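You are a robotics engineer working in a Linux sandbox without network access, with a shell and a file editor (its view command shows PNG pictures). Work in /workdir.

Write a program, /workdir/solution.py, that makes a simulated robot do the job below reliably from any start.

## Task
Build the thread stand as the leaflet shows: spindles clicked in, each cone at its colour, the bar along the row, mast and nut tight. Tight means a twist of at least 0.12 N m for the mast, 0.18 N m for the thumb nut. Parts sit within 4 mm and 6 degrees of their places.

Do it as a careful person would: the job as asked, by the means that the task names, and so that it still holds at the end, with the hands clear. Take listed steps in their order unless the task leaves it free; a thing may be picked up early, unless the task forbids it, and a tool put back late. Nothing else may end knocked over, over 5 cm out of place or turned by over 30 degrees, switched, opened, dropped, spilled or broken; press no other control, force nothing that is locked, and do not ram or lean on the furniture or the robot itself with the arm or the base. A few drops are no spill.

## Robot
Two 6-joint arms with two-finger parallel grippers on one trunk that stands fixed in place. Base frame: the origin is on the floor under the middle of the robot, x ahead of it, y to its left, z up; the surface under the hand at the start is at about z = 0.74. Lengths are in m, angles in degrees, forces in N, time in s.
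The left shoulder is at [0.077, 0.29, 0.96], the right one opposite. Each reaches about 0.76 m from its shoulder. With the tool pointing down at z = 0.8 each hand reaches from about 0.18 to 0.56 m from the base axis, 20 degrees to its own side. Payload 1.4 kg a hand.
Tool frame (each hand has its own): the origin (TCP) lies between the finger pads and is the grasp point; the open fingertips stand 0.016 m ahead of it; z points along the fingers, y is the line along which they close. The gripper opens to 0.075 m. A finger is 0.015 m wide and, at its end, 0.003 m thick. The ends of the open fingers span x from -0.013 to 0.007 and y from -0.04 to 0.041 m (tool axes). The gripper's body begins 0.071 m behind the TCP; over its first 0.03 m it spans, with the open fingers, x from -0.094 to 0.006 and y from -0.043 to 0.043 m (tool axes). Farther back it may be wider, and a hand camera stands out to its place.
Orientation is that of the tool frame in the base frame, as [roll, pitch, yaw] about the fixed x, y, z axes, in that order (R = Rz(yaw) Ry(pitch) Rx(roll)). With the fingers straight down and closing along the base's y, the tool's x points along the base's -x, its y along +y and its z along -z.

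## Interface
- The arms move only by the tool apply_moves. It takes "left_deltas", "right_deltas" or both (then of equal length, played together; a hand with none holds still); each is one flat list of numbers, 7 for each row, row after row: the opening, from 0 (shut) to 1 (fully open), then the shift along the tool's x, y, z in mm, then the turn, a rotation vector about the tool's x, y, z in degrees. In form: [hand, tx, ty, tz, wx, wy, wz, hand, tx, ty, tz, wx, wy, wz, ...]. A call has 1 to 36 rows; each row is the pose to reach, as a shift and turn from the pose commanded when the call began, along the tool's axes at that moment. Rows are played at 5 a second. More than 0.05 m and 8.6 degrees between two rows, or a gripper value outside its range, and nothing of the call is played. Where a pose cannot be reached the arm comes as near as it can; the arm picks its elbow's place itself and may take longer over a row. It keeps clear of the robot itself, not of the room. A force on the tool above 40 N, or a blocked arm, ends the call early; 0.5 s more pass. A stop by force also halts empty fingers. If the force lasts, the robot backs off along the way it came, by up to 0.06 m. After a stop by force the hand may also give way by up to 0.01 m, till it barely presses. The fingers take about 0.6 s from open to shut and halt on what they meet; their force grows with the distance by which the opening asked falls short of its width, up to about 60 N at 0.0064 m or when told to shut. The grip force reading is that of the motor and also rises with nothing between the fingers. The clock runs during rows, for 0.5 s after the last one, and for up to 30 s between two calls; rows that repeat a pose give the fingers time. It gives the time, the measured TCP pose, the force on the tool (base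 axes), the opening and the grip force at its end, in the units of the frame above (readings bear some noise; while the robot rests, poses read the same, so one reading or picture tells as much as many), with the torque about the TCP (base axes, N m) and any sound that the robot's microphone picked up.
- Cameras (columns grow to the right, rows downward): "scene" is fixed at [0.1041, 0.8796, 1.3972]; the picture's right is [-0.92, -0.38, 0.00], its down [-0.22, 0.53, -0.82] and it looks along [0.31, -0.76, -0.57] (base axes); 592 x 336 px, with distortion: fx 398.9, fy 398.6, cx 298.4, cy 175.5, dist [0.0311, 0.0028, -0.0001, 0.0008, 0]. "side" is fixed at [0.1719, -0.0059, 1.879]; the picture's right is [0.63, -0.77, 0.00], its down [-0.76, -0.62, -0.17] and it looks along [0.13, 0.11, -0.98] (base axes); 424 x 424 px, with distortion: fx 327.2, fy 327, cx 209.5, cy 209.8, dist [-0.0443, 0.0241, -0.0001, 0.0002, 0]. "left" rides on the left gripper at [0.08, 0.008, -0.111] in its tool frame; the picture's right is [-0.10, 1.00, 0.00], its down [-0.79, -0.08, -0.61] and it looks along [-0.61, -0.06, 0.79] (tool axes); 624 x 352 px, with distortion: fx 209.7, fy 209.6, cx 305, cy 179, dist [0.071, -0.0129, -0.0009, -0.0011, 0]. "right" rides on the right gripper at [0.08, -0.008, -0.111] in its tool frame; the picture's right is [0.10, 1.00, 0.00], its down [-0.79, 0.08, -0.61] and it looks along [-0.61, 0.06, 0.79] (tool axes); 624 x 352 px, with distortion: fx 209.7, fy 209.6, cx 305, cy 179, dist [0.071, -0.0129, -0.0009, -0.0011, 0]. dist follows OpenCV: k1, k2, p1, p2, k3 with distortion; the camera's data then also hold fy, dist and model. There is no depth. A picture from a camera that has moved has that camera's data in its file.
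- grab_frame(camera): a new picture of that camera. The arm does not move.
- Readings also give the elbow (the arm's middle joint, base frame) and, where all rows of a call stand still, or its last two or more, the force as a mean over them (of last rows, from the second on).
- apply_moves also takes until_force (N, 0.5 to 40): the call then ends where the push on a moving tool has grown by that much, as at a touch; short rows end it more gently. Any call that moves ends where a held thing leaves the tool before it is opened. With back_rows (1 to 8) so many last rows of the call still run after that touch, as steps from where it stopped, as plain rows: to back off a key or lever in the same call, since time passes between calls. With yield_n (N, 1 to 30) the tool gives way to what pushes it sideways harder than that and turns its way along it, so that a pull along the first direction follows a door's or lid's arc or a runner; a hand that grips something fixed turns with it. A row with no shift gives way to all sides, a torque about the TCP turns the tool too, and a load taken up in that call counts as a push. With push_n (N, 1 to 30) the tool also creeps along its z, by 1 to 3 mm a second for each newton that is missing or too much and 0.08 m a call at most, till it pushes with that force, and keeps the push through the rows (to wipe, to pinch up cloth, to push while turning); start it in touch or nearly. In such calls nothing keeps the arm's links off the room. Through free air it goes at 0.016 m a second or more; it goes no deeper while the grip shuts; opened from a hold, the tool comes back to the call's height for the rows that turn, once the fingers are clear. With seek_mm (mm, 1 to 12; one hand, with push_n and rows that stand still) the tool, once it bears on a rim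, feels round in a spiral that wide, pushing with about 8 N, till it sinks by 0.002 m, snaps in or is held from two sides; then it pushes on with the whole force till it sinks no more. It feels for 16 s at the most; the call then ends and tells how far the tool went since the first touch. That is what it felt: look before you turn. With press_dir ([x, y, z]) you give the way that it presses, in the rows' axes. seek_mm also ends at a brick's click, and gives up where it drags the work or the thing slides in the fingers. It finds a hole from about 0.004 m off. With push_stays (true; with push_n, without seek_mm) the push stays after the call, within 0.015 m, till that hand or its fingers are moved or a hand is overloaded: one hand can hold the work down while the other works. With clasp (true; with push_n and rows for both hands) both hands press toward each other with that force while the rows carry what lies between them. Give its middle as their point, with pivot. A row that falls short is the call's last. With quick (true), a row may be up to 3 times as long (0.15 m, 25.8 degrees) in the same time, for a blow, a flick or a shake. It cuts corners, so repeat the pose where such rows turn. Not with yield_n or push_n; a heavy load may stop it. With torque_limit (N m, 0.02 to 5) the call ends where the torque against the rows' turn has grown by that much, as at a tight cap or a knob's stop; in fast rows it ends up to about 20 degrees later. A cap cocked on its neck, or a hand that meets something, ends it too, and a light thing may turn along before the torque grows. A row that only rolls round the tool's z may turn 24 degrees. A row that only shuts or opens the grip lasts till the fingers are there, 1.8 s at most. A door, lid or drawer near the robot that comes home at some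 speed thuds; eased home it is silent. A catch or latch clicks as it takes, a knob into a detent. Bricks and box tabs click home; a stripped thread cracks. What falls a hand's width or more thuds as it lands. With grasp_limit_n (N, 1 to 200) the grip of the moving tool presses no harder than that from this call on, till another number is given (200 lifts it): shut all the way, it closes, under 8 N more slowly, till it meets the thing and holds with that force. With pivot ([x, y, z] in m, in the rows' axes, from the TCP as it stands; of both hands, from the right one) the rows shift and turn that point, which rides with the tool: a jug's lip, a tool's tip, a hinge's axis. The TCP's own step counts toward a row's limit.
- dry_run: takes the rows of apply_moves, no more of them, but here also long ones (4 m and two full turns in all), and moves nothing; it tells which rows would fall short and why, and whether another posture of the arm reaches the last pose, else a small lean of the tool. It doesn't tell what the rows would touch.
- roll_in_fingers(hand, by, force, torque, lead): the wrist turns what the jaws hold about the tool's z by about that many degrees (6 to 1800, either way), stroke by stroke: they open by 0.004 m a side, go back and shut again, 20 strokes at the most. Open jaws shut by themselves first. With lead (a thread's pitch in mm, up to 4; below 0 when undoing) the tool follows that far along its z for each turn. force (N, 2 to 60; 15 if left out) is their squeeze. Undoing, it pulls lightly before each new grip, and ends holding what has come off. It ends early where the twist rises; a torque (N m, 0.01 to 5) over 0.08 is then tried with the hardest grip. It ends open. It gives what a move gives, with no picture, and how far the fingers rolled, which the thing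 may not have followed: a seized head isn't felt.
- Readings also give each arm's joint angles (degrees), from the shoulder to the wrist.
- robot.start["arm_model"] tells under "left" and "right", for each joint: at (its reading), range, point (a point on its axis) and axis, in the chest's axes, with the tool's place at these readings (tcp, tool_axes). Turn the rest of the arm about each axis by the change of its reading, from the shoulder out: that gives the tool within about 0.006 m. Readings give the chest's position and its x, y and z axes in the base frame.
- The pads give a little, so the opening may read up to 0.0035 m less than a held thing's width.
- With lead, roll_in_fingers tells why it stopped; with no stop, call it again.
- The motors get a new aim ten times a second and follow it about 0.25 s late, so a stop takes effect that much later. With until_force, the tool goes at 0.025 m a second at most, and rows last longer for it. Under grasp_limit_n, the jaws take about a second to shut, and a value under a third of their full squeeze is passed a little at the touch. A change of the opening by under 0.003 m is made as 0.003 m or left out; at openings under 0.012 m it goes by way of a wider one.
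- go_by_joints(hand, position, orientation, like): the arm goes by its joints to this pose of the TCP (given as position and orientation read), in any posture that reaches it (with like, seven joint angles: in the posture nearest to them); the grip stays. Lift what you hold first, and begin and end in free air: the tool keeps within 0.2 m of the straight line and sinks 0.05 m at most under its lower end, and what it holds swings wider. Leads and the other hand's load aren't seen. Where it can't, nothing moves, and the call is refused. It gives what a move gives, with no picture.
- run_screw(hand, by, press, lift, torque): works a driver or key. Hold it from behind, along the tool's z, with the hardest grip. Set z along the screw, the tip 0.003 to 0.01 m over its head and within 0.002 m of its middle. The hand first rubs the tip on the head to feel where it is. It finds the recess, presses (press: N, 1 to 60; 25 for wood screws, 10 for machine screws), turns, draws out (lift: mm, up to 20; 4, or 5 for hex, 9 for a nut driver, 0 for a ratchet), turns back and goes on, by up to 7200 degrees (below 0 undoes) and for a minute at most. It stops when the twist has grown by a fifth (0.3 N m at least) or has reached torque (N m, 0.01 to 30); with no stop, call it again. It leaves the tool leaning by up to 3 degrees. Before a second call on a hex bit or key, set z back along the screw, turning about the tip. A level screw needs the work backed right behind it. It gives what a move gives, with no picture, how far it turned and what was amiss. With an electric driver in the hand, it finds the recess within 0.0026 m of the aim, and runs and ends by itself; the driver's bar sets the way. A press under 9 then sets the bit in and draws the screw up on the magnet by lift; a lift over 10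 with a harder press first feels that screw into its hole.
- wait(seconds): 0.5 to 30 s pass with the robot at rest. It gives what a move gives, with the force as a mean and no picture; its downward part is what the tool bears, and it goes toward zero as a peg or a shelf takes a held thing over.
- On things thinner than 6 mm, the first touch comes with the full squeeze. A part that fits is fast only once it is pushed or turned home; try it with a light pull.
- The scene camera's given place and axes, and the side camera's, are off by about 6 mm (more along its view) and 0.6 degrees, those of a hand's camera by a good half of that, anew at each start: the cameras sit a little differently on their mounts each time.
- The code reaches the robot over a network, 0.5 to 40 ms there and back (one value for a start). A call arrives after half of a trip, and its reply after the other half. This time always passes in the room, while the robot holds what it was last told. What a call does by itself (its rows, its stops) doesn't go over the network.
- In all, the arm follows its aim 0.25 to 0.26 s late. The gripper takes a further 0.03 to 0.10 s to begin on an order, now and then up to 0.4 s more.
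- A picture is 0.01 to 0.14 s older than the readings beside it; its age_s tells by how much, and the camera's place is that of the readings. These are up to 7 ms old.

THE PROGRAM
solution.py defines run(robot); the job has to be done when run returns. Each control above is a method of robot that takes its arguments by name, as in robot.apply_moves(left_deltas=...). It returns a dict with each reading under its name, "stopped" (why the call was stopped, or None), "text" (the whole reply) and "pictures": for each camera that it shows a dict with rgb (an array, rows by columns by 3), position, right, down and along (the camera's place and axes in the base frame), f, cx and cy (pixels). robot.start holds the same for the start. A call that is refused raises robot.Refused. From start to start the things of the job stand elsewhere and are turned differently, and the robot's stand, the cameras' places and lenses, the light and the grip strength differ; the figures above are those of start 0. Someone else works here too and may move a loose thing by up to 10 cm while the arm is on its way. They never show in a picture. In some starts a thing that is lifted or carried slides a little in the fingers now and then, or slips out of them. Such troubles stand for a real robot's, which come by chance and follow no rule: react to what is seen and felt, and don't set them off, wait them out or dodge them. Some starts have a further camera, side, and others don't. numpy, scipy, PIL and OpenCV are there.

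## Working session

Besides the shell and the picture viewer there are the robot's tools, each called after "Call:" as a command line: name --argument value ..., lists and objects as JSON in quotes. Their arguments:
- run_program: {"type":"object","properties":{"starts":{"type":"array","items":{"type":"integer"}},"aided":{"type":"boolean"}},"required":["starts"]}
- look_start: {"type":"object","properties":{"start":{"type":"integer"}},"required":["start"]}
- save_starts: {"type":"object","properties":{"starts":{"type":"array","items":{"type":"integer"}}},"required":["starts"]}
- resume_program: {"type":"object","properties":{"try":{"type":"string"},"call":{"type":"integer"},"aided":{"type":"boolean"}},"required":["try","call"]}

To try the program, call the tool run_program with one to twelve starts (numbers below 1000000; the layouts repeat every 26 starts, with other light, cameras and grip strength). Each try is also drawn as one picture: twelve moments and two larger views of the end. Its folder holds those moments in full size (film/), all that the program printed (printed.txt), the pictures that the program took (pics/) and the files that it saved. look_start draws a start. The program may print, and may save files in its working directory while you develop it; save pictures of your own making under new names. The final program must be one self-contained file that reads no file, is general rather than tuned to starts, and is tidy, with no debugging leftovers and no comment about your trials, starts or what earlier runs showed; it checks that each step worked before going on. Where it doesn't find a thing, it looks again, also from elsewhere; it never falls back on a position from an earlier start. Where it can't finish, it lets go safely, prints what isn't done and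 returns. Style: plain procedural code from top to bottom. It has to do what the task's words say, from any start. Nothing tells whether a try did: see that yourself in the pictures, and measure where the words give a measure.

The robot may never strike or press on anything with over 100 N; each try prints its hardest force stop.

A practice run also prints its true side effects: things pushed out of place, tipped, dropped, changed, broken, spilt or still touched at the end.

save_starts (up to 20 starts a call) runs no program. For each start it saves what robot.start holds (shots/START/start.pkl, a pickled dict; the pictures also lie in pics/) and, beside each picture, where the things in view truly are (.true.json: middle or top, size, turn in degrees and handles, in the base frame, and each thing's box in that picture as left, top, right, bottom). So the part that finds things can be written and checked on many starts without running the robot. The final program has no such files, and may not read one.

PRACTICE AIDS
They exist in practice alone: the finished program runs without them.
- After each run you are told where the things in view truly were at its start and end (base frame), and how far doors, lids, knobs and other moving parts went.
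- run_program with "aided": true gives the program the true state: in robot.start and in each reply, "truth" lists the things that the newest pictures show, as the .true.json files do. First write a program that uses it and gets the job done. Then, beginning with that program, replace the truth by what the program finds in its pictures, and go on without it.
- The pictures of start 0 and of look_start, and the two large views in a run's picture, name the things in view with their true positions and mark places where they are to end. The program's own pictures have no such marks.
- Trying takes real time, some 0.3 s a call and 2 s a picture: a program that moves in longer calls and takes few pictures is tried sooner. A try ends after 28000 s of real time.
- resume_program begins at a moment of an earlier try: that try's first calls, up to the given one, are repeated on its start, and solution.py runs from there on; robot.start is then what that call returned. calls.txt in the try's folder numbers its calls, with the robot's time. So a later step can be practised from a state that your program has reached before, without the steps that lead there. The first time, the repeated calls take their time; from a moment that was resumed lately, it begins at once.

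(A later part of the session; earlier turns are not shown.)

```bash
cd /workdir; cat src/b_kin.py src/c_motion.py
```

```text
# ---------------------------------------------------------------- kinematics

JOINTS = [0, 1, 3, 4, 5, 6]
FLEX = np.array([0, 0.11, 0.11, 0.55, 0.8, 0]) * DEG
LINK_MASS = [1.2, 1.0, 0.4, 0.4, 0.7]


def unit(v):
    return v / (np.linalg.norm(v, axis=-1, keepdims=True) + 1e-12)


def apply(R, v):
    return np.einsum('...ij,...j->...i', R, v)


def above(rises):
    return np.multiply.outer(rises, UP)


def turn(vector):
    return Rotation.from_rotvec(vector).as_matrix()


def turn_between(R, target):
    return Rotation.from_matrix(target @ np.swapaxes(R, -1, -2)).as_rotvec()


def facing(yaw, pitch):
    """Tool axes with the jaws level, heading along yaw, the fingers raised from straight down by pitch."""
    yaw, pitch = np.broadcast_arrays(yaw, pitch)
    cy, sy, cp, sp = np.cos(yaw), np.sin(yaw), np.cos(pitch), np.sin(pitch)
    return np.stack([np.stack([-cy * cp, -sy * cp, -sp], -1), np.stack([-sy, cy, 0 * cy], -1),
                     np.stack([cy * sp, sy * sp, -cp], -1)], -1)


def chain(arm, q):
    """Tool place and axes, and each joint's axis and point, for one or many sets of joint angles."""
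    q = np.asarray(q)
    R = np.broadcast_to(np.eye(3), q.shape[:-1] + (3, 3))
    t = np.zeros(q.shape[:-1] + (3,))
    sine, versine = np.sin(q - arm.at)[..., None, None], 1 - np.cos(q - arm.at)[..., None, None]
    axes, points = [], []
    for j in range(6):
        axes.append(R @ arm.axis[j])
        points.append(R @ arm.point[j] + t)
        R = R @ (np.eye(3) + sine[..., j, :, :] * arm.skew[j] + versine[..., j, :, :] * arm.skew2[j])
        t = points[j] - R @ arm.point[j]
    return R @ arm.tcp + t, R @ arm.tool, np.stack(axes, -2), np.stack(points, -2)


def jacobian(place, axes, points):
    return np.swapaxes(np.concatenate([np.cross(axes, place[..., None, :] - points), axes], -1), -1, -2)


def sag(arm, q):
    """How far the joints bend beyond their readings under the arm's own weight."""
    p, R, axes, points = chain(arm, q)
    middles = [(points[..., 1, :] + points[..., 2, :]) / 2, (points[..., 2, :] + points[..., 3, :]) / 2,
               points[..., 4, :], points[..., 5, :], p + R @ [-0.04, 0, -0.1]]
    torque = np.zeros(np.shape(q))
    for k, (middle, mass) in enumerate(zip(middles, LINK_MASS)):
        lever = np.cross(middle[..., None, :] - points, -9.81 * mass * UP)
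        torque[..., :k + 2] += (axes * lever).sum(-1)[..., :k + 2]
    return FLEX * torque


def tool_pose(arm, q=None):
    """Where the tool truly is at these joint readings, by the calibrated model."""
    q = arm.q if q is None else q
    p, R, _, _ = chain(arm, q + arm.zero + sag(arm, q))
    return p + arm.shift, R


def solve(arm, place, R, seed=None):
    """Joint readings that truly put the tool at one or many poses, and which of them are within reach."""
    shape = np.broadcast_shapes(np.shape(place)[:-1], np.shape(R)[:-2])
    place = np.broadcast_to(place - arm.shift, shape + (3,)).reshape(-1, 3)
    R = np.broadcast_to(R, shape + (3, 3)).reshape(-1, 3, 3)
    if seed is None:
        wrist = place - 0.15 * R[:, :, 2] - arm.point[0]
        seed = np.tile(np.array([0, 30, 85, 45, 90, 0]) * DEG, (len(place), 1))
        seed[:, 0] = np.arctan2(wrist[:, 1], wrist[:, 0]) * np.sign(arm.axis[0, 2])
    else:
        seed = np.broadcast_to(seed + arm.zero, shape + (6,)).reshape(-1, 6)
    q = seed.copy()
    weight = np.array([1, 1, 1, 0.2, 0.2, 0.2])
    miss = np.ones(len(q))
    busy = np.arange(len(q))
    for _ in range(22):
        p, axes_now, axes, points = chain(arm, q[busy])
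        error = np.concatenate([place[busy] - p, turn_between(axes_now, R[busy])], -1) * weight
        miss[busy] = np.linalg.norm(error, axis=1)
        going = miss[busy] > 2e-5
        if not going.any():
            break
        J = (jacobian(p, axes, points) * weight[:, None])[going]
        Jt = np.swapaxes(J, 1, 2)
        step = np.linalg.solve(Jt @ J + 5e-5 * np.eye(6), Jt @ error[going][..., None])[..., 0]
        busy = busy[going]
        q[busy] += step * np.minimum(1, 0.5 / np.abs(step).max(1, keepdims=True))
        q[busy] = np.clip(q[busy], arm.low - 0.1, arm.high + 0.1)
    q = q - arm.zero
    q = q - sag(arm, q - sag(arm, q))
    ok = (miss < 2e-4) & (q > arm.low).all(1) & (q < arm.high).all(1)
    return q.reshape(shape + (6,)), ok.reshape(shape)


def make_arm(name):
    start = world.robot.start
    model = start['arm_model'][name]
    chest = np.array(start['chest position'])
    axis = unit(np.array(model['axis'], float)[JOINTS])
    skew = np.array([np.cross(np.eye(3), a) for a in axis])
    limits = np.array(model['range'])[JOINTS] * DEG
    left, _, right = np.linalg.svd(np.array(model['tool_axes']).T)
    arm = SimpleNamespace(
        name=name, at=np.array(model['at'])[JOINTS] * DEG, axis=axis, skew=skew, skew2=skew @ skew,
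        point=np.array(model['point'])[JOINTS] + chest, tcp=np.array(model['tcp']) + chest, tool=left @ right,
        low=limits[:, 0] + 5 * DEG, high=limits[:, 1] - 5 * DEG, zero=np.zeros(6), shift=np.zeros(3),
        lag=np.zeros((2, 6)), knack=np.zeros((2, 6)), opening=WIDEST, load=None, stance=None)
    arm.high[2] = min(arm.high[2], 170 * DEG)
    take_readings(arm, start)
    arm.aim = arm.q.copy()
    return arm


def take_readings(arm, reply):
    """Keeps the arm's readings; the joint angles are sharpened with the finer reading of the pose."""
    read = np.array(reply[arm.name + '_joint angles'])[JOINTS] * DEG
    R_read = Rotation.from_euler('xyz', reply[arm.name + '_orientation'], degrees=True).as_matrix()
    p, R, axes, points = chain(arm, read)
    J = jacobian(p, axes, points)
    weight = np.array([10, 10, 10, 1, 1, 1.0])
    error = np.r_[reply[arm.name + '_position'] - p, turn_between(R, R_read)]
    arm.q = read + np.linalg.lstsq(np.vstack([J * weight[:, None], np.eye(6)]),
                                   np.r_[error * weight, np.zeros(6)], rcond=None)[0]
    arm.wrench = np.r_[reply[arm.name + '_wrist_force'], reply[arm.name + '_moment']]
    arm.width = reply[arm.name + '_width']
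    if arm.stance is None or np.abs(arm.q - arm.stance.q).max() > 0.03 * DEG or arm.width != arm.stance.width:
        arm.stance = SimpleNamespace(arm=arm, q=arm.q, width=arm.width, play=np.zeros(6))


# ---------------------------------------------------------------- motion

FRICTION = np.array([0.55, 0.45, 1.12, 1.45, 1.05, 0.95]) * DEG
FRICTION_PER_SAG = np.array([0, 1.23, 0, 0, 0, 0])
BIAS = np.array([0, -0.2, -0.17, 0, 0, 0]) * DEG
STIFFNESS = np.array([80, 80, 80, 18, 18, 18.0])


def note(reply):
    for arm in world.arms:
        take_readings(arm, reply)
    world.heard += [sound for sound in ('snap', 'click') if sound in reply['text'].partition('heard')[2]]
    world.clock = reply['clock']  # DEV
    dev_reply(reply)  # DEV


def resync(arm):
    """Makes the commanded pose the measured one."""
    p, R, _, _ = chain(arm, arm.q)
    aim = arm.q.copy()
    try:
        note(world.robot.go_by_joints(
            hand=arm.name, position=p.tolist(), like=np.insert(aim / DEG, 2, 0).tolist(),
            orientation=Rotation.from_matrix(R).as_euler('xyz', degrees=True).tolist()))
        arm.aim = aim
    except world.robot.Refused as refusal:
        print(f'the {arm.name} arm keeps its aim: {refusal}')


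def play(arm, commands, **limits):
    """Sends joint commands as rows of tool moves, with the fingers at arm.opening."""
    commands = np.vstack([arm.aim, commands])
    p, R, _, _ = chain(arm, commands)
    counts = np.maximum(np.linalg.norm(np.diff(p, axis=0), axis=1) / 0.046,
                        np.linalg.norm(turn_between(R[:-1], R[1:]), axis=1) / (8.2 * DEG)).astype(int) + 1
    commands = np.vstack([np.linspace(a, b, n + 1)[1:] for a, b, n in zip(commands, commands[1:], counts)])
    for part in np.array_split(commands, (len(commands) + 35) // 36):
        p0, R0, _, _ = chain(arm, arm.aim)
        p, R, _, _ = chain(arm, part)
        rows = np.c_[np.full(len(part), np.clip(arm.opening / WIDEST, 0, 1)), (p - p0) @ R0 / MM,
                     Rotation.from_matrix(R0.T @ R).as_rotvec(degrees=True)]
        reply = world.robot.apply_moves(**{arm.name + '_deltas': rows.ravel().tolist()}, **limits)
        note(reply)
        arm.aim = part[-1]
        if reply['stopped'] or 'out of reach' in reply['text']:
            arm.aim = arm.q.copy() if reply['stopped'] else arm.aim
            resync(arm)
            raise Setback(reply['stopped'] or f'the {arm.name} arm fell short')


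def leads(arm, q):
    """How far the command has to be from each joint to move it down, and to move it up."""
    friction = FRICTION + FRICTION_PER_SAG * np.abs(sag(arm, q))
    return BIAS - friction + arm.lag[0], BIAS + friction + arm.lag[1]


def at_ease(arm, q):
    """The command under which the arm rests at q without pressing on anything."""
    return q + np.mean(leads(arm, q), axis=0)


def yield_under(arm, q, force):
    """How far the joints' springs have to be wound for the tool to exert this force."""
    p, _, axes, points = chain(arm, q)
    return force @ jacobian(p, axes, points)[..., :3, :] / STIFFNESS


def glide(arm, path, force=np.zeros(3), free=True, hold=2):
    """Follows a joint path with the command leading by each joint's friction, which free moves keep learning."""
    path = np.atleast_2d(path)
    steps = np.diff(np.vstack([arm.q, path]), axis=0)
    moving = np.abs(steps).sum(0) > 0.05 * DEG
    down, up = leads(arm, path)
    wound = yield_under(arm, path, force)
    commands = path + wound + np.where(moving, np.where(steps > 0, up, down), (down + up) / 2)
    play(arm, [commands[0] - steps[0], *commands] + [commands[-1]] * hold + [at_ease(arm, path[-1]) + wound[-1]])
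    if free:
        joints = np.flatnonzero(moving)
        arm.lag[(steps[-1, joints] > 0).astype(int), joints] += 0.3 * (path[-1] - arm.q)[joints]
        arm.lag = np.clip(arm.lag, -0.8 * DEG, 0.8 * DEG)


def follow(arm, place, R, **how):
    """Takes the tool through a row of nearby poses."""
    path, ok = solve(arm, place, R, arm.q)
    if not ok.all():
        raise Setback(f'the way is beyond the reach of the {arm.name} arm')
    glide(arm, path, **how)


def slide(arm, place, R, step=6 * MM, **how):
    """Moves the tool along a straight line."""
    p0, R0 = tool_pose(arm)
    swing = turn_between(R0, R)
    count = int(max(np.linalg.norm(place - p0), 0.1 * np.linalg.norm(swing)) / step) + 1
    share = np.linspace(0, 1, count + 1)[1:, None]
    follow(arm, p0 + (place - p0) * share, turn(swing * share) @ R0, **how)


def settle_at(arm, place, R, tolerance=1.2 * MM, step=6 * MM):
    """Slides to a pose in free air, and again while the readings are off."""
    for _ in range(4):
        slide(arm, place, R, step)
        if np.linalg.norm(tool_pose(arm)[0] - place) < tolerance:
            break


def nudge(arm, change):
    """Moves single joints by a little while friction holds the others, and learns how much lead that takes."""
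    goal, sense = arm.q + change, np.sign(change)
    ways = (change > 0).astype(int), np.arange(6)
    down, up = leads(arm, arm.q)
    resting = at_ease(arm, goal)
    play(arm, [resting + sense * ((up - down) / 2 + arm.knack[ways])] * 4 + [resting])
    short = sense * (goal - arm.q)
    stuck = short > 0.7 * np.abs(change)
    arm.knack[ways] += np.clip(0.4 * short, np.where(stuck, 0.07, -0.15) * DEG, 0.15 * DEG)
    arm.knack = np.clip(arm.knack, -0.8 * DEG, 0.8 * DEG)


def set_fingers(arm, opening, force=200):
    arm.opening = opening
    play(arm, [at_ease(arm, arm.q)] * (4 if force == 200 else 8), grasp_limit_n=force)


def move_through(arm, postures):
    """Goes from posture to posture, easing in and out of each."""
    path = []
    for a, b in zip([arm.q] + postures, postures):
        p, R, _, _ = chain(arm, np.linspace(a, b, 9))
        count = int(max(np.linalg.norm(np.diff(p, axis=0), axis=1).sum() / 0.028,
                        np.linalg.norm(turn_between(R[:-1], R[1:]), axis=1).sum() / (5 * DEG),
                        np.abs(b - a).max() / (5 * DEG))) + 2
        share = np.linspace(0, 1, count + 1)[1:, None]
        path.append(a + (b - a) * (share - 0.08 * np.sin(2 * np.pi * share)))
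    glide(arm, np.vstack(path))
```

```bash
cd /workdir; cat src/d_room.py src/e_sight.py
```

```text
# ---------------------------------------------------------------- the things and the room they take

SEATS = np.array([[-140, 5.2, 0], [-56, 5.2, 0], [56, 5.2, 0], [140, 5.2, 0]]) * MM
MIDDLE = np.array([0, 5.2, 0]) * MM
COLOURS = ['yellow', 'orange', 'teal', 'purple']


def solid(corners):
    corners = np.array(corners, float) * MM
    planes = np.unique(ConvexHull(corners).equations.round(7), axis=0)
    return SimpleNamespace(planes=planes, corners=corners)


def drum(r0, r1, z0, z1, x=0, y=0):
    return solid([(x + r * np.cos(a), y + r * np.sin(a), z)
                  for r, z in ((r0, z0), (r1, z1)) for a in np.arange(12) * 30 * DEG])


def block(x0, x1, y0, y1, z0, z1):
    return solid([(x, y, z) for x in (x0, x1) for y in (y0, y1) for z in (z0, z1)])


def finger(side, levels):
    return solid([(x, side * y, z) for z, back, thickness in levels for x in (6, back) for y in (0, thickness)])


def beads(a, b, radius, count):
    return np.c_[np.linspace(a, b, count), np.full(count, radius)] * MM


SOLIDS = {
    'base': [block(-180, 180, -50, 50, 0, 13)] + [drum(12, 12, 13, 28.5, x, 5.2) for x in (-140, -56, 0, 56, 140)],
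    'rack': [block(-115, 115, -30, 30, 0, 22)],
    'rest': [block(-101, 101, -20, 20, 0, 12)],
    'spindle': [drum(3.5, 3.5, 0, 99), drum(6.3, 6.3, 13, 15)],
    'mast': [drum(3.5, 3.5, 0, 11), drum(9.8, 9.8, 11, 18), drum(6, 6, 18, 185), drum(10.5, 10.5, 185, 211),
             drum(3, 3, 211, 230)],
    'dish': [drum(33, 33, 0, 4), drum(10, 10, 4, 15)],
    'adapter': [drum(18, 15, 0, 42)],
    'cone': [drum(30.5, 25, 8, 103), drum(18, 14.3, 0, 113)],
    'bar': [block(-158, 158, -9, 9, 0, 8)],
    'nut': [drum(7, 7, 0, 5), drum(12.2, 12.2, 5, 16)],
    'leaflet': [solid([(x, y, z) for x in (-220, 220) for y, z in ((0, 0), (110, 280), (300, 280), (300, 0))])],
    'zone': [block(0, 600, -900, 900, 0, 250), block(-250, 0, -900, 900, 0, 125)],
    'trunk': [block(-100, 150, -430, 430, 54, 114), block(-100, 150, -170, 170, 0, 54), block(-90, 30, -40, 40, 0, 1200),
              drum(42, 48, 114, 320, 62, 300), drum(42, 48, 114, 320, 62, -300)],
    'ledge': [block(-100, 162, -430, 430, 54, 114)],
    'palm': [block(-96, 7, -43, 43, -86, -56), drum(29, 29, -240, -86, -44), block(-44, 106, -16, 16, -140, -112)],
    **{name: [finger(side, [(16, -6, 3), (-20, -41, 15)]), finger(side, [(-20, -41, 15), (-58, -96, 29)])]
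       for name, side in (('finger+', 1), ('finger-', -1))}}
CORNERS = {kind: np.vstack([shape.corners for shape in shapes]) for kind, shapes in SOLIDS.items()}
BOUNDS = {kind: np.array([corners.min(0), corners.max(0)]) for kind, corners in CORNERS.items()}
LOAD_BEADS = {
    'spindle': beads((0, 0, 6), (0, 0, 95), 7, 9),
    'mast': beads((0, 0, 9), (0, 0, 222), 10, 15),
    'dish': np.vstack([beads((x, -y, 4), (x, y, 4), 9, 4) for x, y in ((-22, 13), (-8, 24), (8, 24), (22, 13))]),
    'adapter': beads((0, 0, 12), (0, 0, 30), 20, 2),
    'cone': beads((0, 0, 22), (0, 0, 88), 33, 4),
    'bar': beads((-152, 0, 4), (152, 0, 4), 11, 21),
    'nut': beads((0, 0, 9), (0, 0, 9), 13, 1)}
FINGER_BEADS = np.vstack([beads((6 - r, r, z), (back + r, r, z), r, count) for z, back, r, count in (
    (14, -7, 2, 3), (9, -12, 2.5, 3), (2, -18, 3.5, 3), (-6, -26, 5, 3), (-15, -36, 6.5, 3), (-25, -48, 9, 3),
    (-36, -63, 12, 3), (-50, -88, 14.5, 4))])
HAND_BEADS = np.vstack([beads((-81, y, -71), (-8, y, -71), 16, 5) for y in (-28, 0, 28)] + [
    beads((-83, -25, -96), (-83, 25, -96), 16, 3), beads((-44, 0, -105), (-44, 0, -200), 33, 5),
    beads((0, 0, -124), (70, 0, -124), 13, 5), beads((90, 0, -124), (90, 0, -124), 22, 1)])
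# What the controller keeps off the robot's body: the fully open hand with a margin.
GUARD_BEADS = np.vstack([beads(a, b, 15, count) * [1, side, 1, 1] for side in (1, -1) for a, b, count in (
    ((5, 40, 14), (5, 45, -11), 3), ((5, 45, -11), (5, 62, -57), 4), ((-8, 40, 14), (-92, 62, -57), 9),
    ((5, 62, -57), (-92, 62, -57), 6), ((5, 62, -70), (-92, 62, -70), 6))] + [beads((0, 0, -124), (87, 0, -124), 31, 5)])


def make_thing(kind, place, R=np.eye(3), parent=None, colour=None):
    """A thing has its pose in its parent's axes: those of the room, of another thing or of an arm's tool."""
    return SimpleNamespace(kind=kind, colour=colour, parent=parent, place=np.array(place, float), R=R,
                           pivot=np.zeros(3), slack=np.zeros(6), bias=np.zeros(1),
                           seat=None, spot=None, tries=0, dips=0, entered=False, fast=False, home=False)


def lever(point, axes):
    """The twists of shifts along these axes and of turns about them through a point."""
    return np.block([[axes, np.cross(point, axes.T).T], [np.zeros((3, 3)), axes]])


def frame(thing, stances=None):
    """A thing's place and axes in the room, and for each adjustable vector the twists by which it moves the thing."""
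    if thing is None:
        return np.zeros(3), np.eye(3), []
    if hasattr(thing, 'stance'):
        stance = stances[thing.name] if stances else thing.stance
        p, R, axes, points = chain(thing, stance.q + stance.play + thing.zero + sag(thing, stance.q))
        joints = np.vstack([np.cross(points + thing.shift, axes).T, axes.T])
        return p + thing.shift, R, [(stance.play, joints), (thing.zero, joints), (thing.shift, np.eye(6, 3))]
    p, R, levers = frame(thing.parent, stances)
    pivot = p + R @ (thing.place + thing.R @ thing.pivot)
    R = R @ thing.R
    turned = R @ turn(thing.slack[3:])
    return pivot + R @ thing.slack[:3] - turned @ thing.pivot, turned, levers + [(thing.slack, lever(pivot, R))]


def place_of(thing):
    return frame(thing)[0]


def yaw_of(R):
    return np.arctan2(R[1, 0] - R[0, 1], R[0, 0] + R[1, 1])


def posed(yaw, tilt):
    """The axes of a thing whose top leans toward a heading by a tilt."""
    return turn(np.multiply.outer(yaw, UP)) @ turn([0, tilt, 0])


def has_toppled(thing):
    return thing.parent is None and thing.R[2, 2] < 0.7


def lies(thing):
    return has_toppled(thing) and thing.R[2, 2] > -0.7


def middle_of(thing):
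    p, R, _ = frame(thing)
    return p + R @ BOUNDS[thing.kind].mean(0)


def centred(like, middle, R, ground=None):
    """A part like another one, with its middle at a place, or over it and its lowest point on a ground."""
    part = make_thing(like.kind, middle - R @ BOUNDS[like.kind].mean(0), R, colour=like.colour)
    part.pivot, part.grounded = BOUNDS[like.kind].mean(0), ground is not None
    if part.grounded:
        part.place[2] = ground - (CORNERS[like.kind] @ R[2]).min()
    return part


def put(thing, place, R, parent=None):
    """Sets a thing's pose, given in the room's axes, and what carries it from now on."""
    p0, R0, _ = frame(parent)
    thing.parent, thing.place, thing.R = parent, R0.T @ (place - p0), R0.T @ R
    thing.slack[:] = 0


def things_of(kind):
    return [thing for thing in world.things if thing.kind == kind]


def forget(thing):
    world.things = [other for other in world.things if other is not thing]


def other_arm(arm):
    return world.arms[arm is world.arms[0]]


def arm_beads(arm, q, width, load=None):
    """Spheres that cover the hand, its load and the arm, the upper arm last: centres (n, m, 3) and radii (m)."""
    p, R, _, points = chain(arm, q + arm.zero + sag(arm, q))
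    p, points = p + arm.shift, points + arm.shift
    jaw = FINGER_BEADS + [0, width / 2, 0, 0]
    local = [jaw, jaw * [1, -1, 1, 1], HAND_BEADS]
    if load is not None:
        (p_load, R_load, _), (p_tool, R_tool, _) = frame(load), frame(arm)
        own = LOAD_BEADS[load.kind]
        local.append(np.c_[(own[:, :3] @ R_load.T + p_load - p_tool) @ R_tool, own[:, 3]])
    local = np.vstack(local)
    centres, radii = [p[:, None] + local[:, :3] @ np.swapaxes(R, 1, 2)], [local[:, 3]]
    wrist = p + R @ [-0.044, 0, -0.166]
    for a, b, radius, count in ((wrist, wrist + 1.6 * (points[:, 4] - wrist), 0.036, 3),
                                (points[:, 4], points[:, 3], 0.042, 3), (points[:, 3], points[:, 2], 0.045, 7),
                                (points[:, 2], points[:, 1], 0.045, 6)):
        centres.append(np.linspace(a, b, count, axis=1))
        radii.append(np.full(count, radius))
    return np.concatenate(centres, 1), np.concatenate(radii)


def gaps_to(thing, centres, radii):
    """How far each sphere is from a thing, up to 0.05 m."""
    p, R, _ = frame(thing)
    gaps = np.full(centres.shape[:-1], 0.05)
    radii = np.broadcast_to(radii, gaps.shape)
    solids, (low, high) = SOLIDS[thing.kind], BOUNDS[thing.kind]
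    middle, half = p + R @ (low + high) / 2, np.abs(R) @ (high - low) / 2 + 0.04
    near = np.abs(centres[..., 2] - middle[2]) < half[2] + radii
    near[near] = (np.abs(centres[near] - middle) < half + radii[near][:, None]).all(1)
    local = (centres[near] - p) @ R
    gaps[near] = np.min([(local @ s.planes[:, :3].T + s.planes[:, 3]).max(1) for s in solids], 0) - radii[near]
    return gaps


def clearance(arm, q, width, load=None, ignore=(), mind_other=True):
    """The smallest gap between the arm and anything else, for each of these postures."""
    centres, radii = arm_beads(arm, q, width, load)
    upper = centres[:, -6:]
    gaps = np.full(centres.shape[:2], 0.05)
    if mind_other:
        other = other_arm(arm)
        theirs, their_radii = arm_beads(other, other.q[None], other.width, other.load)
        distance, index = cKDTree(theirs[0]).query(centres, distance_upper_bound=0.17)
        gaps = np.minimum(gaps, distance - np.append(their_radii, 0)[index] - radii - 0.025)
    gaps, centres, radii = np.minimum(gaps[:, :-6], gaps[:, -6:].min(1, keepdims=True)), centres[:, :-6], radii[:-6]
    gaps = np.minimum(gaps, centres[..., 2] - radii - TABLE + 10 * MM * (radii < 4 * MM))
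    gaps = np.min([gaps, gaps_to(world.trunk, centres, radii + 4 * MM), gaps_to(world.ledge, centres, radii)], 0)
    for thing in world.things:
        if thing is not arm.load and not any(thing is skipped for skipped in ignore):
            gaps = np.minimum(gaps, gaps_to(thing, centres, radii))
    camera = centres[:, 2 * len(FINGER_BEADS) + len(HAND_BEADS) - 1, None]
    p, R, _, _ = chain(arm, q)
    guarded = gaps_to(world.trunk, p[:, None] + GUARD_BEADS[:, :3] @ np.swapaxes(R, 1, 2), GUARD_BEADS[:, 3])
    return np.min([gaps.min(1), guarded.min(1), np.linalg.norm(upper - camera, axis=2).min(1) - 0.08], 0)


def bearing(arm, place):
    """The heading from the arm's foot to a place."""
    return np.arctan2(place[..., 1] - arm.point[0, 1], place[..., 0] - arm.point[0, 0])


def wrist_is_safe(q):
    return np.abs(q[..., 4] - 90 * DEG) < 70 * DEG


def find_route(arm, goal, width, margin):
    """A chain of postures to the goal that keeps a margin, checked lazily on a random roadmap; failures favour short legs."""
    ends = np.array([arm.q, goal])
    p, R = tool_pose(arm, ends)
    draw = world.random.uniform
    count = 160
    heading = draw(bearing(arm, p).min() - 0.4, bearing(arm, p).max() + 0.4, count)
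    spots = arm.point[0] + np.c_[np.cos(heading), np.sin(heading), np.zeros(count)] * draw(0.22, 0.58, (count, 1))
    spots[:, 2] = draw(0.9, 1.17, count)
    axes = facing(heading + draw(-0.9, 0.9, count), draw(0.1, 1.0, count))
    side = np.arange(count // 2) % 2
    scatter = draw(0, 1, (len(side), 1))
    spots[:len(side)] = p[side] + scatter * draw(-0.09, 0.09, (len(side), 3)) + above(draw(0.02, 0.25, len(side)))
    axes[:len(side)] = turn(scatter * draw(-0.3, 0.3, (len(side), 3))) @ R[side]
    nodes, ok = solve(arm, spots, axes)
    nodes = nodes[ok & wrist_is_safe(nodes)]
    nodes = np.vstack([ends, nodes[clearance(arm, nodes, width, arm.load) > margin]])
    lengths = np.linalg.norm((nodes[:, None] - nodes) * [0.5, 0.5, 0.35, 0.22, 0.22, 0.15], axis=2)
    end_gaps = clearance(arm, ends, width, arm.load)
    proven, blocked = np.zeros((2, *lengths.shape), bool)
    for failures in range(250):
        costs = lengths + 0.08 + failures * lengths ** 3 * ~proven
        total, before = dijkstra(costs * ~blocked, indices=0, return_predecessors=True)
        if not np.isfinite(total[1]):
            break
        route = [1]
        while route[0] != 0:
            route.insert(0, before[route[0]])
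        for a, b in zip(route, route[1:]):
            if not proven[a, b]:
                path = np.linspace(nodes[a], nodes[b], int(lengths[a, b] / 0.008) + 3)
                away = np.linalg.norm(tool_pose(arm, path)[0][:, None] - p, axis=2)
                needed = np.minimum(margin, (end_gaps - 2 * MM + 0.15 * away).min(1))
                if (clearance(arm, path, width, arm.load) < needed).any():
                    blocked[a, b] = blocked[b, a] = True
                    break
                proven[a, b] = proven[b, a] = True
        else:
            return list(nodes[route[1:]])
    return None


def travel(arm, goal, opening=None):
    """Goes to a posture round everything that is known."""
    arm.opening = arm.opening if opening is None else opening
    for margin in (0.028, 0.02, 0.015, 0.011, 0.008, 0.008):
        route = find_route(arm, goal, max(arm.width, arm.opening), margin)
        if route:
            return move_through(arm, route)
    raise Setback(f'the {arm.name} arm finds no free way')


def park(arm):
    """Takes the arm up and out to its own side."""
    side = np.sign(arm.point[0, 1])
    goal, _ = solve(arm, np.array([0.2, 0.58 * side, 1.09]), facing(60 * DEG * side, 25 * DEG))
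    if np.abs(goal - arm.q).max() > 5 * DEG:
        travel(arm, goal)
        resync(arm)


# ---------------------------------------------------------------- pictures, and fitting outlines to them

PLAY = np.array([0.15, 0.05, 0.05, 0.08, 0.2, 0.2]) * DEG
FINGER_EDGE = np.array([(-37.4, 1.3, -20), (-7.1, -0.1, 14.2), (4.6, 0.3, 16.2), (5.7, 2.6, 15.7), (5.8, 7.5, -11.8),
                        (5.9, 17, -35)]) * MM

# How red, green and blue step up from outside an edge to inside it; all zero where either way is possible.
STEPS = {'any': (0, 0, 0), 'dark': (-0.35, -0.35, -0.3), 'bright': (0.3, 0.3, 0.4), 'plate': (1, 0, -0.3),
         'wood': (1, 0, -0.8), 'brass': (0.6, 0.4, -1), 'yellow': (0.5, 0.5, -1), 'orange': (1, -0.5, -0.5),
         'teal': (-1, 0.5, 0.5), 'purple': (0.5, -1.2, 0.7)}
LABEL_STEPS = [(0.2, 0.2, -1), (0.5, -0.2, -0.8), (-1, 0, 0), (0, -1, 0)]

# Flat rectangles: step, middle x and y, half length, half width, height.
RECTANGLES = {
    'base': [(STEPS['plate'], 0, 0, 179.2, 49.6, 13)] + [
        (step, x, -39.3, 17.85, 6.85, 13) for step, x in zip(LABEL_STEPS, (-140, -56, 56, 140))],
    'rack': [(STEPS['wood'], 0, 0, 115, 30, 22)],
    'bar': [(STEPS['bright'], 0, 0, 158, 9, 8)]}
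# Round bodies: step, radius and height below, radius and height above, which ends show, middle x and y.
ROUNDS = {
    'base': [('dark', 3.85, 28.5, 3.85, 28.5, 'both', x, 5.2) for x in (-140, -56, 0, 56, 140)],
    'bar': [('dark', 3.5, 8, 3.5, 8, 'both', 0, 0)] + [('dark', 2, 8.5, 2, 8.5, 'both', x, 0) for x in (-140, -56, 56, 140)],
    'spindle': [('any', 3.5, 18, 3.5, 96.5, 'top', 0, 0), ('any', 6.3, 15, 6.3, 15, 'both', 0, 0),
                ('any', 3.6, 0.3, 3.6, 10, 'foot', 0, 0)],
    'mast': [('dark', 10.5, 185, 10.5, 211, 'both', 0, 0), ('any', 5.5, 24, 5.5, 180, '', 0, 0),
             ('any', 3, 215, 3, 229.5, 'top', 0, 0), ('any', 9.8, 11, 9.8, 17.8, 'both', 0, 0),
             ('any', 3.5, 0.3, 3.5, 9.5, 'foot', 0, 0)],
    'dish': [('dark', 33, 0, 33, 4, 'both', 0, 0)],
    'adapter': [('any', 17.5, 0, 14.5, 42, 'both', 0, 0), ('dark', 4, 42, 4, 42, 'both', 0, 0)],
    'cone': [('colour', 30.5, 8, 25, 103, 'both', 0, 0), ('dark', 12.3, 113, 12.3, 113, 'both', 0, 0)],
    'nut': [('brass', 12.2, 5, 12.2, 16, 'both', 0, 0), ('brass', 7, 0, 7, 4, 'foot', 0, 0), ('dark', 2.8, 16, 2.8, 16, 'both', 0, 0)]}


def mount_camera(arm):
    picture = world.robot.start['pictures'][arm.name]
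    p, R, _, _ = chain(arm, arm.q)
    left, _, right = np.linalg.svd(np.array([picture['right'], picture['down'], picture['along']]).T)
    arm.camera = make_thing('camera', R.T @ (picture['position'] - p), R.T @ left @ right, arm)
    arm.focal = np.array([picture['f'], picture.get('fy', picture['f'])])
    arm.centre = np.array([picture['cx'], picture['cy']])
    arm.dist = np.array(picture.get('dist', np.zeros(5)))
    arm.gain = np.ones(3) / 150


def stances_now():
    return {arm.name: arm.stance for arm in world.arms}


def look(arm):
    reply = world.robot.grab_frame(camera=arm.name)
    view = SimpleNamespace(arm=arm, rgb=reply['pictures'][arm.name]['rgb'], stances=stances_now())
    dev_look(view, reply)  # DEV
    return view


def image_of(view):
    """The picture with the light and the colour cast evened out."""
    return (view.rgb * view.arm.gain).astype(np.float32)


def project(arm, points):
    """Pixels of points given in the camera's axes."""
    x, y = np.moveaxis(points[..., :2] / np.maximum(points[..., 2:], 0.2 * np.linalg.norm(points, axis=-1, keepdims=True)), -1, 0)
    k1, k2, p1, p2, _ = arm.dist
    r2 = np.minimum(x * x + y * y, 3.5)
    k = 1 + k1 * r2 + k2 * r2 * r2
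    return np.stack([x * k + 2 * p1 * x * y + p2 * (r2 + 2 * x * x),
                     y * k + p1 * (r2 + 2 * y * y) + 2 * p2 * x * y], -1) * arm.focal + arm.centre


def sample(image, pixels):
    return cv2.remap(image, pixels.astype(np.float32), None, cv2.INTER_LINEAR, borderMode=cv2.BORDER_REPLICATE)


def edge_piece(points, inside, step, eye):
    """Resamples a polyline every few pixels: rows of point, direction, a point inside the shape, colour step, weight."""
    along = np.r_[0, np.cumsum(np.linalg.norm(np.diff(unit(points - eye), axis=0), axis=1))]
    count = int(np.clip(along[-1] / 0.016, 2, 36))
    at = (np.arange(count) + 0.5)[:, None] / count * along[-1] + [-1e-4, 1e-4]
    before, after = np.stack([np.interp(at.T, along, column) for column in points.T], -1)
    return np.hstack([(before + after) / 2, unit(after - before), np.tile([*inside, *step, 1 / (1 + 0.1 * count)], (count, 1))])


def outline(thing, eye):
    """The edges that a thing shows to an eye, both in the thing's own axes."""
    pieces = []
    if thing.kind.startswith('finger'):
        edge = FINGER_EDGE * [1, 1 if thing.kind == 'finger+' else -1, 1]
        pieces += [edge_piece(edge[i:i + 2], edge[[0, 2, 5]].mean(0), STEPS['dark'], eye) for i in range(5)]
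    for step, *size in RECTANGLES.get(thing.kind, []):
        x, y, length, width, z = np.array(size) * MM
        corners = [x, y, z] + np.array([[-1, -1, 0], [1, -1, 0], [1, 1, 0], [-1, 1, 0], [-1, -1, 0]]) * [length, width, 0]
        pieces += [edge_piece(np.linspace(a, b, 12), (x, y, z), step, eye) for a, b in zip(corners, corners[1:])]
    for step, r0, z0, r1, z1, ends, x, y in ROUNDS.get(thing.kind, []):
        step = STEPS[thing.colour if step == 'colour' else step]
        r0, z0, r1, z1, x, y = np.array([r0, z0, r1, z1, x, y]) * MM
        heading = np.arctan2(eye[1] - y, eye[0] - x)
        radius_at_eye = r0 + (r1 - r0) * (eye[2] - z0) / max(z1 - z0, MM)
        half = np.arccos(np.clip(radius_at_eye / np.hypot(eye[0] - x, eye[1] - y), -0.95, 0.95))
        near, far = heading + np.linspace(-half, half, 17), heading + np.linspace(half, 2 * np.pi - half, 17)
        foot, top = (np.c_[x + r * np.cos(a), y + r * np.sin(a), np.full(17, z)] for r, z, a in (
            (r0, z0, near if eye[2] > z0 else far), (r1, z1, far if eye[2] > z1 else near)))
        lines = [foot] * (ends in ('foot', 'both')) + [top] * (ends in ('top', 'both'))
        if z1 - z0 > 5 * MM:
            lines += [np.linspace([x + r0 * np.cos(a), y + r0 * np.sin(a), z0],
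                                  [x + r1 * np.cos(a), y + r1 * np.sin(a), z1], 12) for a in near[[0, -1]]]
        pieces += [edge_piece(line, (x, y, (z0 + z1) / 2), step, eye) for line in lines]
    return np.vstack(pieces)


def fingers_of(arm, width):
    return [make_thing(kind, [0, side * width / 2, 0], parent=arm) for kind, side in (('finger+', 1), ('finger-', -1))]


def screens(arm, stances):
    """All that may stand in the way of this arm's camera, with its pose at these stances."""
    things = [thing for thing in world.things if thing.kind not in ('zone', 'leaflet')]
    things += [world.ledge, make_thing('palm', np.zeros(3), parent=other_arm(arm))]
    for each in world.arms:
        things += fingers_of(each, stances[each.name].width)
    return [(thing, *frame(thing, stances)[:2]) for thing in things]


def hidden(points, eye, blockers, owner=None):
    """Which points cannot be seen from the eye; the thing that they belong to counts a little smaller."""
    covered = np.zeros(len(points), bool)
    stop = 1 - 6 * MM / np.linalg.norm(points - eye, axis=1)
    for thing, p, R in blockers:
        origin, rays = (eye - p) @ R, (points - eye) @ R
        margin = -0.8 * MM if thing is owner else 1.2 * MM
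        for shape in SOLIDS[thing.kind]:
            rate = rays @ shape.planes[:, :3].T + 1e-12
            crossing = (margin - shape.planes[:, 3] - shape.planes[:, :3] @ origin) / rate
            covered |= np.where(rate < 0, crossing, 0).max(1) < np.minimum(np.where(rate > 0, crossing, 1).min(1), stop)
    return covered


def visible_edges(view, thing, blockers):
    """A thing's edges in a picture: pixel, outward normal, colour step, and how twists shift them along the normal."""
    eye, axes, camera_levers = frame(view.arm.camera, view.stances)
    p, R, levers = frame(thing, view.stances)
    edges = outline(thing, (eye - p) @ R)
    points = edges[:, :3] @ R.T + p
    seen = (points - eye) @ axes
    pixels = project(view.arm, seen)
    ok = (pixels > 3).all(1) & (pixels < np.array(view.rgb.shape[1::-1]) - 4).all(1) & (seen[:, 2] > 0.03)
    if not thing.kind.startswith('finger'):
        ok[ok] = ~hidden(points[ok], eye, blockers, thing)
    edges, points, seen, pixels = edges[ok], points[ok], seen[ok], pixels[ok]
    slopes = (project(view.arm, seen[:, None] + 1e-5 * axes) - pixels[:, None]) / 1e-5
    normals = unit(np.einsum('nk,nkp->np', edges[:, 3:6] @ R.T, slopes))[:, ::-1] * [1, -1]
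    pull = np.einsum('nkp,np->nk', slopes, normals)
    outward = np.sign((pull * ((edges[:, :3] - edges[:, 6:9]) @ R.T)).sum(1))[:, None]
    pull = pull * outward
    return SimpleNamespace(view=view, thing=thing, pixels=pixels, normals=normals * outward, steps=edges[:, 9:12],
                           weights=edges[:, 12], plain=ok.sum() > min(30, len(ok) / 3), rows=np.c_[pull, np.cross(points, pull)],
                           levers=levers + [(vector, -twists) for vector, twists in camera_levers])


def contrast(change, steps):
    signed = np.einsum('nsc,nc->ns', change, steps)
    return np.where(steps.any(1)[:, None], signed, 0.6 * np.linalg.norm(change, axis=2))


def nearest_edges(image, edges, reach):
    """How far along its normal each edge truly lies, and how sure that is."""
    places = np.arange(-reach - 1.5, reach + 1.51, 0.5)
    line = edges.pixels[:, None] + edges.normals[:, None] * places[:, None]
    across = edges.normals[:, None, ::-1] * [0.8, -0.8]
    colours = (sample(image, line - across) + sample(image, line) + sample(image, line + across)) / 3
    strength = contrast((colours[:, :-4] + colours[:, 1:-3] - colours[:, 3:-1] - colours[:, 4:]) / 2, edges.steps)
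    middle = strength[:, 1:-1]
    peak = (middle >= strength[:, :-2]) & (middle > strength[:, 2:])
    best = np.argmax(peak * np.sqrt(np.clip(middle, 0, 0.4)) * (1 - 0.5 * (places[3:-3] / reach) ** 2), axis=1)
    row = np.arange(len(best))
    a, b, c = (strength[row, best + k] for k in range(3))
    offset = places[3:-3][best] + 0.25 * (c - a) / np.maximum(2 * b - a - c, 1e-6)
    sureness = peak[row, best] * np.clip((b - 0.02) / 0.06, 0, 1)
    return np.where(sureness > 0, offset, 0), sureness


def best_shift(image, group, reach):
    """The shift in the picture that lays these edges on the most contrast."""
    pixels, normals, steps = (np.vstack([getattr(edges, name) for edges in group]) for name in ('pixels', 'normals', 'steps'))
    stride, gap = (1, 1.2) if reach < 20 else (2, 2)
    shifts = np.mgrid[-reach:reach + 1:stride, -reach:reach + 1:stride].reshape(2, -1).T
    moved = pixels[:, None] + shifts
    change = sample(image, moved - gap * normals[:, None]) - sample(image, moved + gap * normals[:, None])
    score = np.sqrt(np.clip(contrast(change, steps) - 0.02, 0, 0.25)).sum(0)
    return shifts[np.argmax(score * (1 - 0.12 * (shifts ** 2).sum(1) / reach ** 2))]


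def root_of(thing):
    return root_of(thing.parent) if hasattr(thing.parent, 'kind') else thing


def fit(sightings, free, reaches=(12, 4, 2.5, 1.5, 1.5)):
    """Adjusts the free vectors, each given with its doubt, till the things' outlines lie on the pictures' edges.

    sightings are pairs of a view and the things to look for in it. A reach over 6 pixels shifts whole outlines.
    Returns the edges, each with how well the picture bears it out.
    """
    if len(reaches) > 3 or len(free) > 1: dev_snapshot('fit', sightings, free, reaches)  # DEV
    free = list({id(vector): (vector, doubt) for vector, doubt in free}.values())
    ends = np.cumsum([0] + [len(vector) for vector, _ in free])
    columns = {id(vector): slice(a, b) for (vector, _), a, b in zip(free, ends, ends[1:])}
    firmness = 1 / np.concatenate([np.broadcast_to(doubt, len(vector)) for vector, doubt in free]) ** 2
    images = [image_of(view) for view, _ in sightings]
    for reach in reaches:
        found = []
        for (view, things), image in zip(sightings, images):
            blockers = screens(view.arm, view.stances)
            seen = [edges for edges in (visible_edges(view, thing, blockers) for thing in things) if len(edges.pixels)]
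            shifts = {}
            for edges in seen:
                root = root_of(edges.thing)
                if reach <= 6:
                    edges.offset, edges.sureness = nearest_edges(image, edges, reach)
                    continue
                if id(root) not in shifts:
                    shifts[id(root)] = best_shift(image, [e for e in seen if root_of(e.thing) is root], reach)
                edges.offset, edges.sureness = edges.normals @ shifts[id(root)], np.full(len(edges.pixels), 0.03)
            found += seen
        if not found:
            return []
        for edges in found:
            edges.offset = edges.offset - edges.thing.bias[0]
            edges.slopes = np.zeros((len(edges.rows), ends[-1]))
            for vector, effect in [(v, edges.rows @ twists) for v, twists in edges.levers] + [(edges.thing.bias, 1.0)]:
                if id(vector) in columns:
                    edges.slopes[:, columns[id(vector)]] += effect
        slopes = np.vstack([edges.slopes for edges in found])
        offsets = np.concatenate([edges.offset for edges in found])
        sureness = np.concatenate([edges.sureness * edges.weights for edges in found])
        now = np.concatenate([vector for vector, _ in free])
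        change = np.zeros(len(now))
        for spread in np.array([2, 1, 0.5, 0.3, 0.3]) * reach:
            weighted = slopes.T * (sureness / 0.7 ** 2 / (1 + ((offsets - slopes @ change) / spread) ** 2))
            change = np.linalg.solve(weighted @ slopes + np.diag(firmness), weighted @ offsets - firmness * now)
        for vector, _ in free:
            vector += change[columns[id(vector)]]
    for edges in found:
        edges.borne = edges.sureness * (np.abs(edges.offset - edges.slopes @ change) < 0.8)
    return found


def support(found, thing, view=None):
    """The share of a thing's visible outline that the pictures bear out."""
    borne = [edges.borne for edges in found if edges.thing is thing and (view is None or edges.view is view)]
    return sum(b.sum() for b in borne) / (sum(len(b) for b in borne) + 6)


def merit(found):
    """How far the edges that are borne out outweigh those that are not."""
    return sum((edges.borne - 0.4) @ edges.weights for edges in found)


def best_support(found, thing, views):
    """The support for a thing in the best of these pictures; nan if it is hidden in all of them."""
    return max((support(found, thing, edges.view) for edges in found
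                if edges.thing is thing and edges.plain and any(edges.view is view for view in views)), default=np.nan)
```

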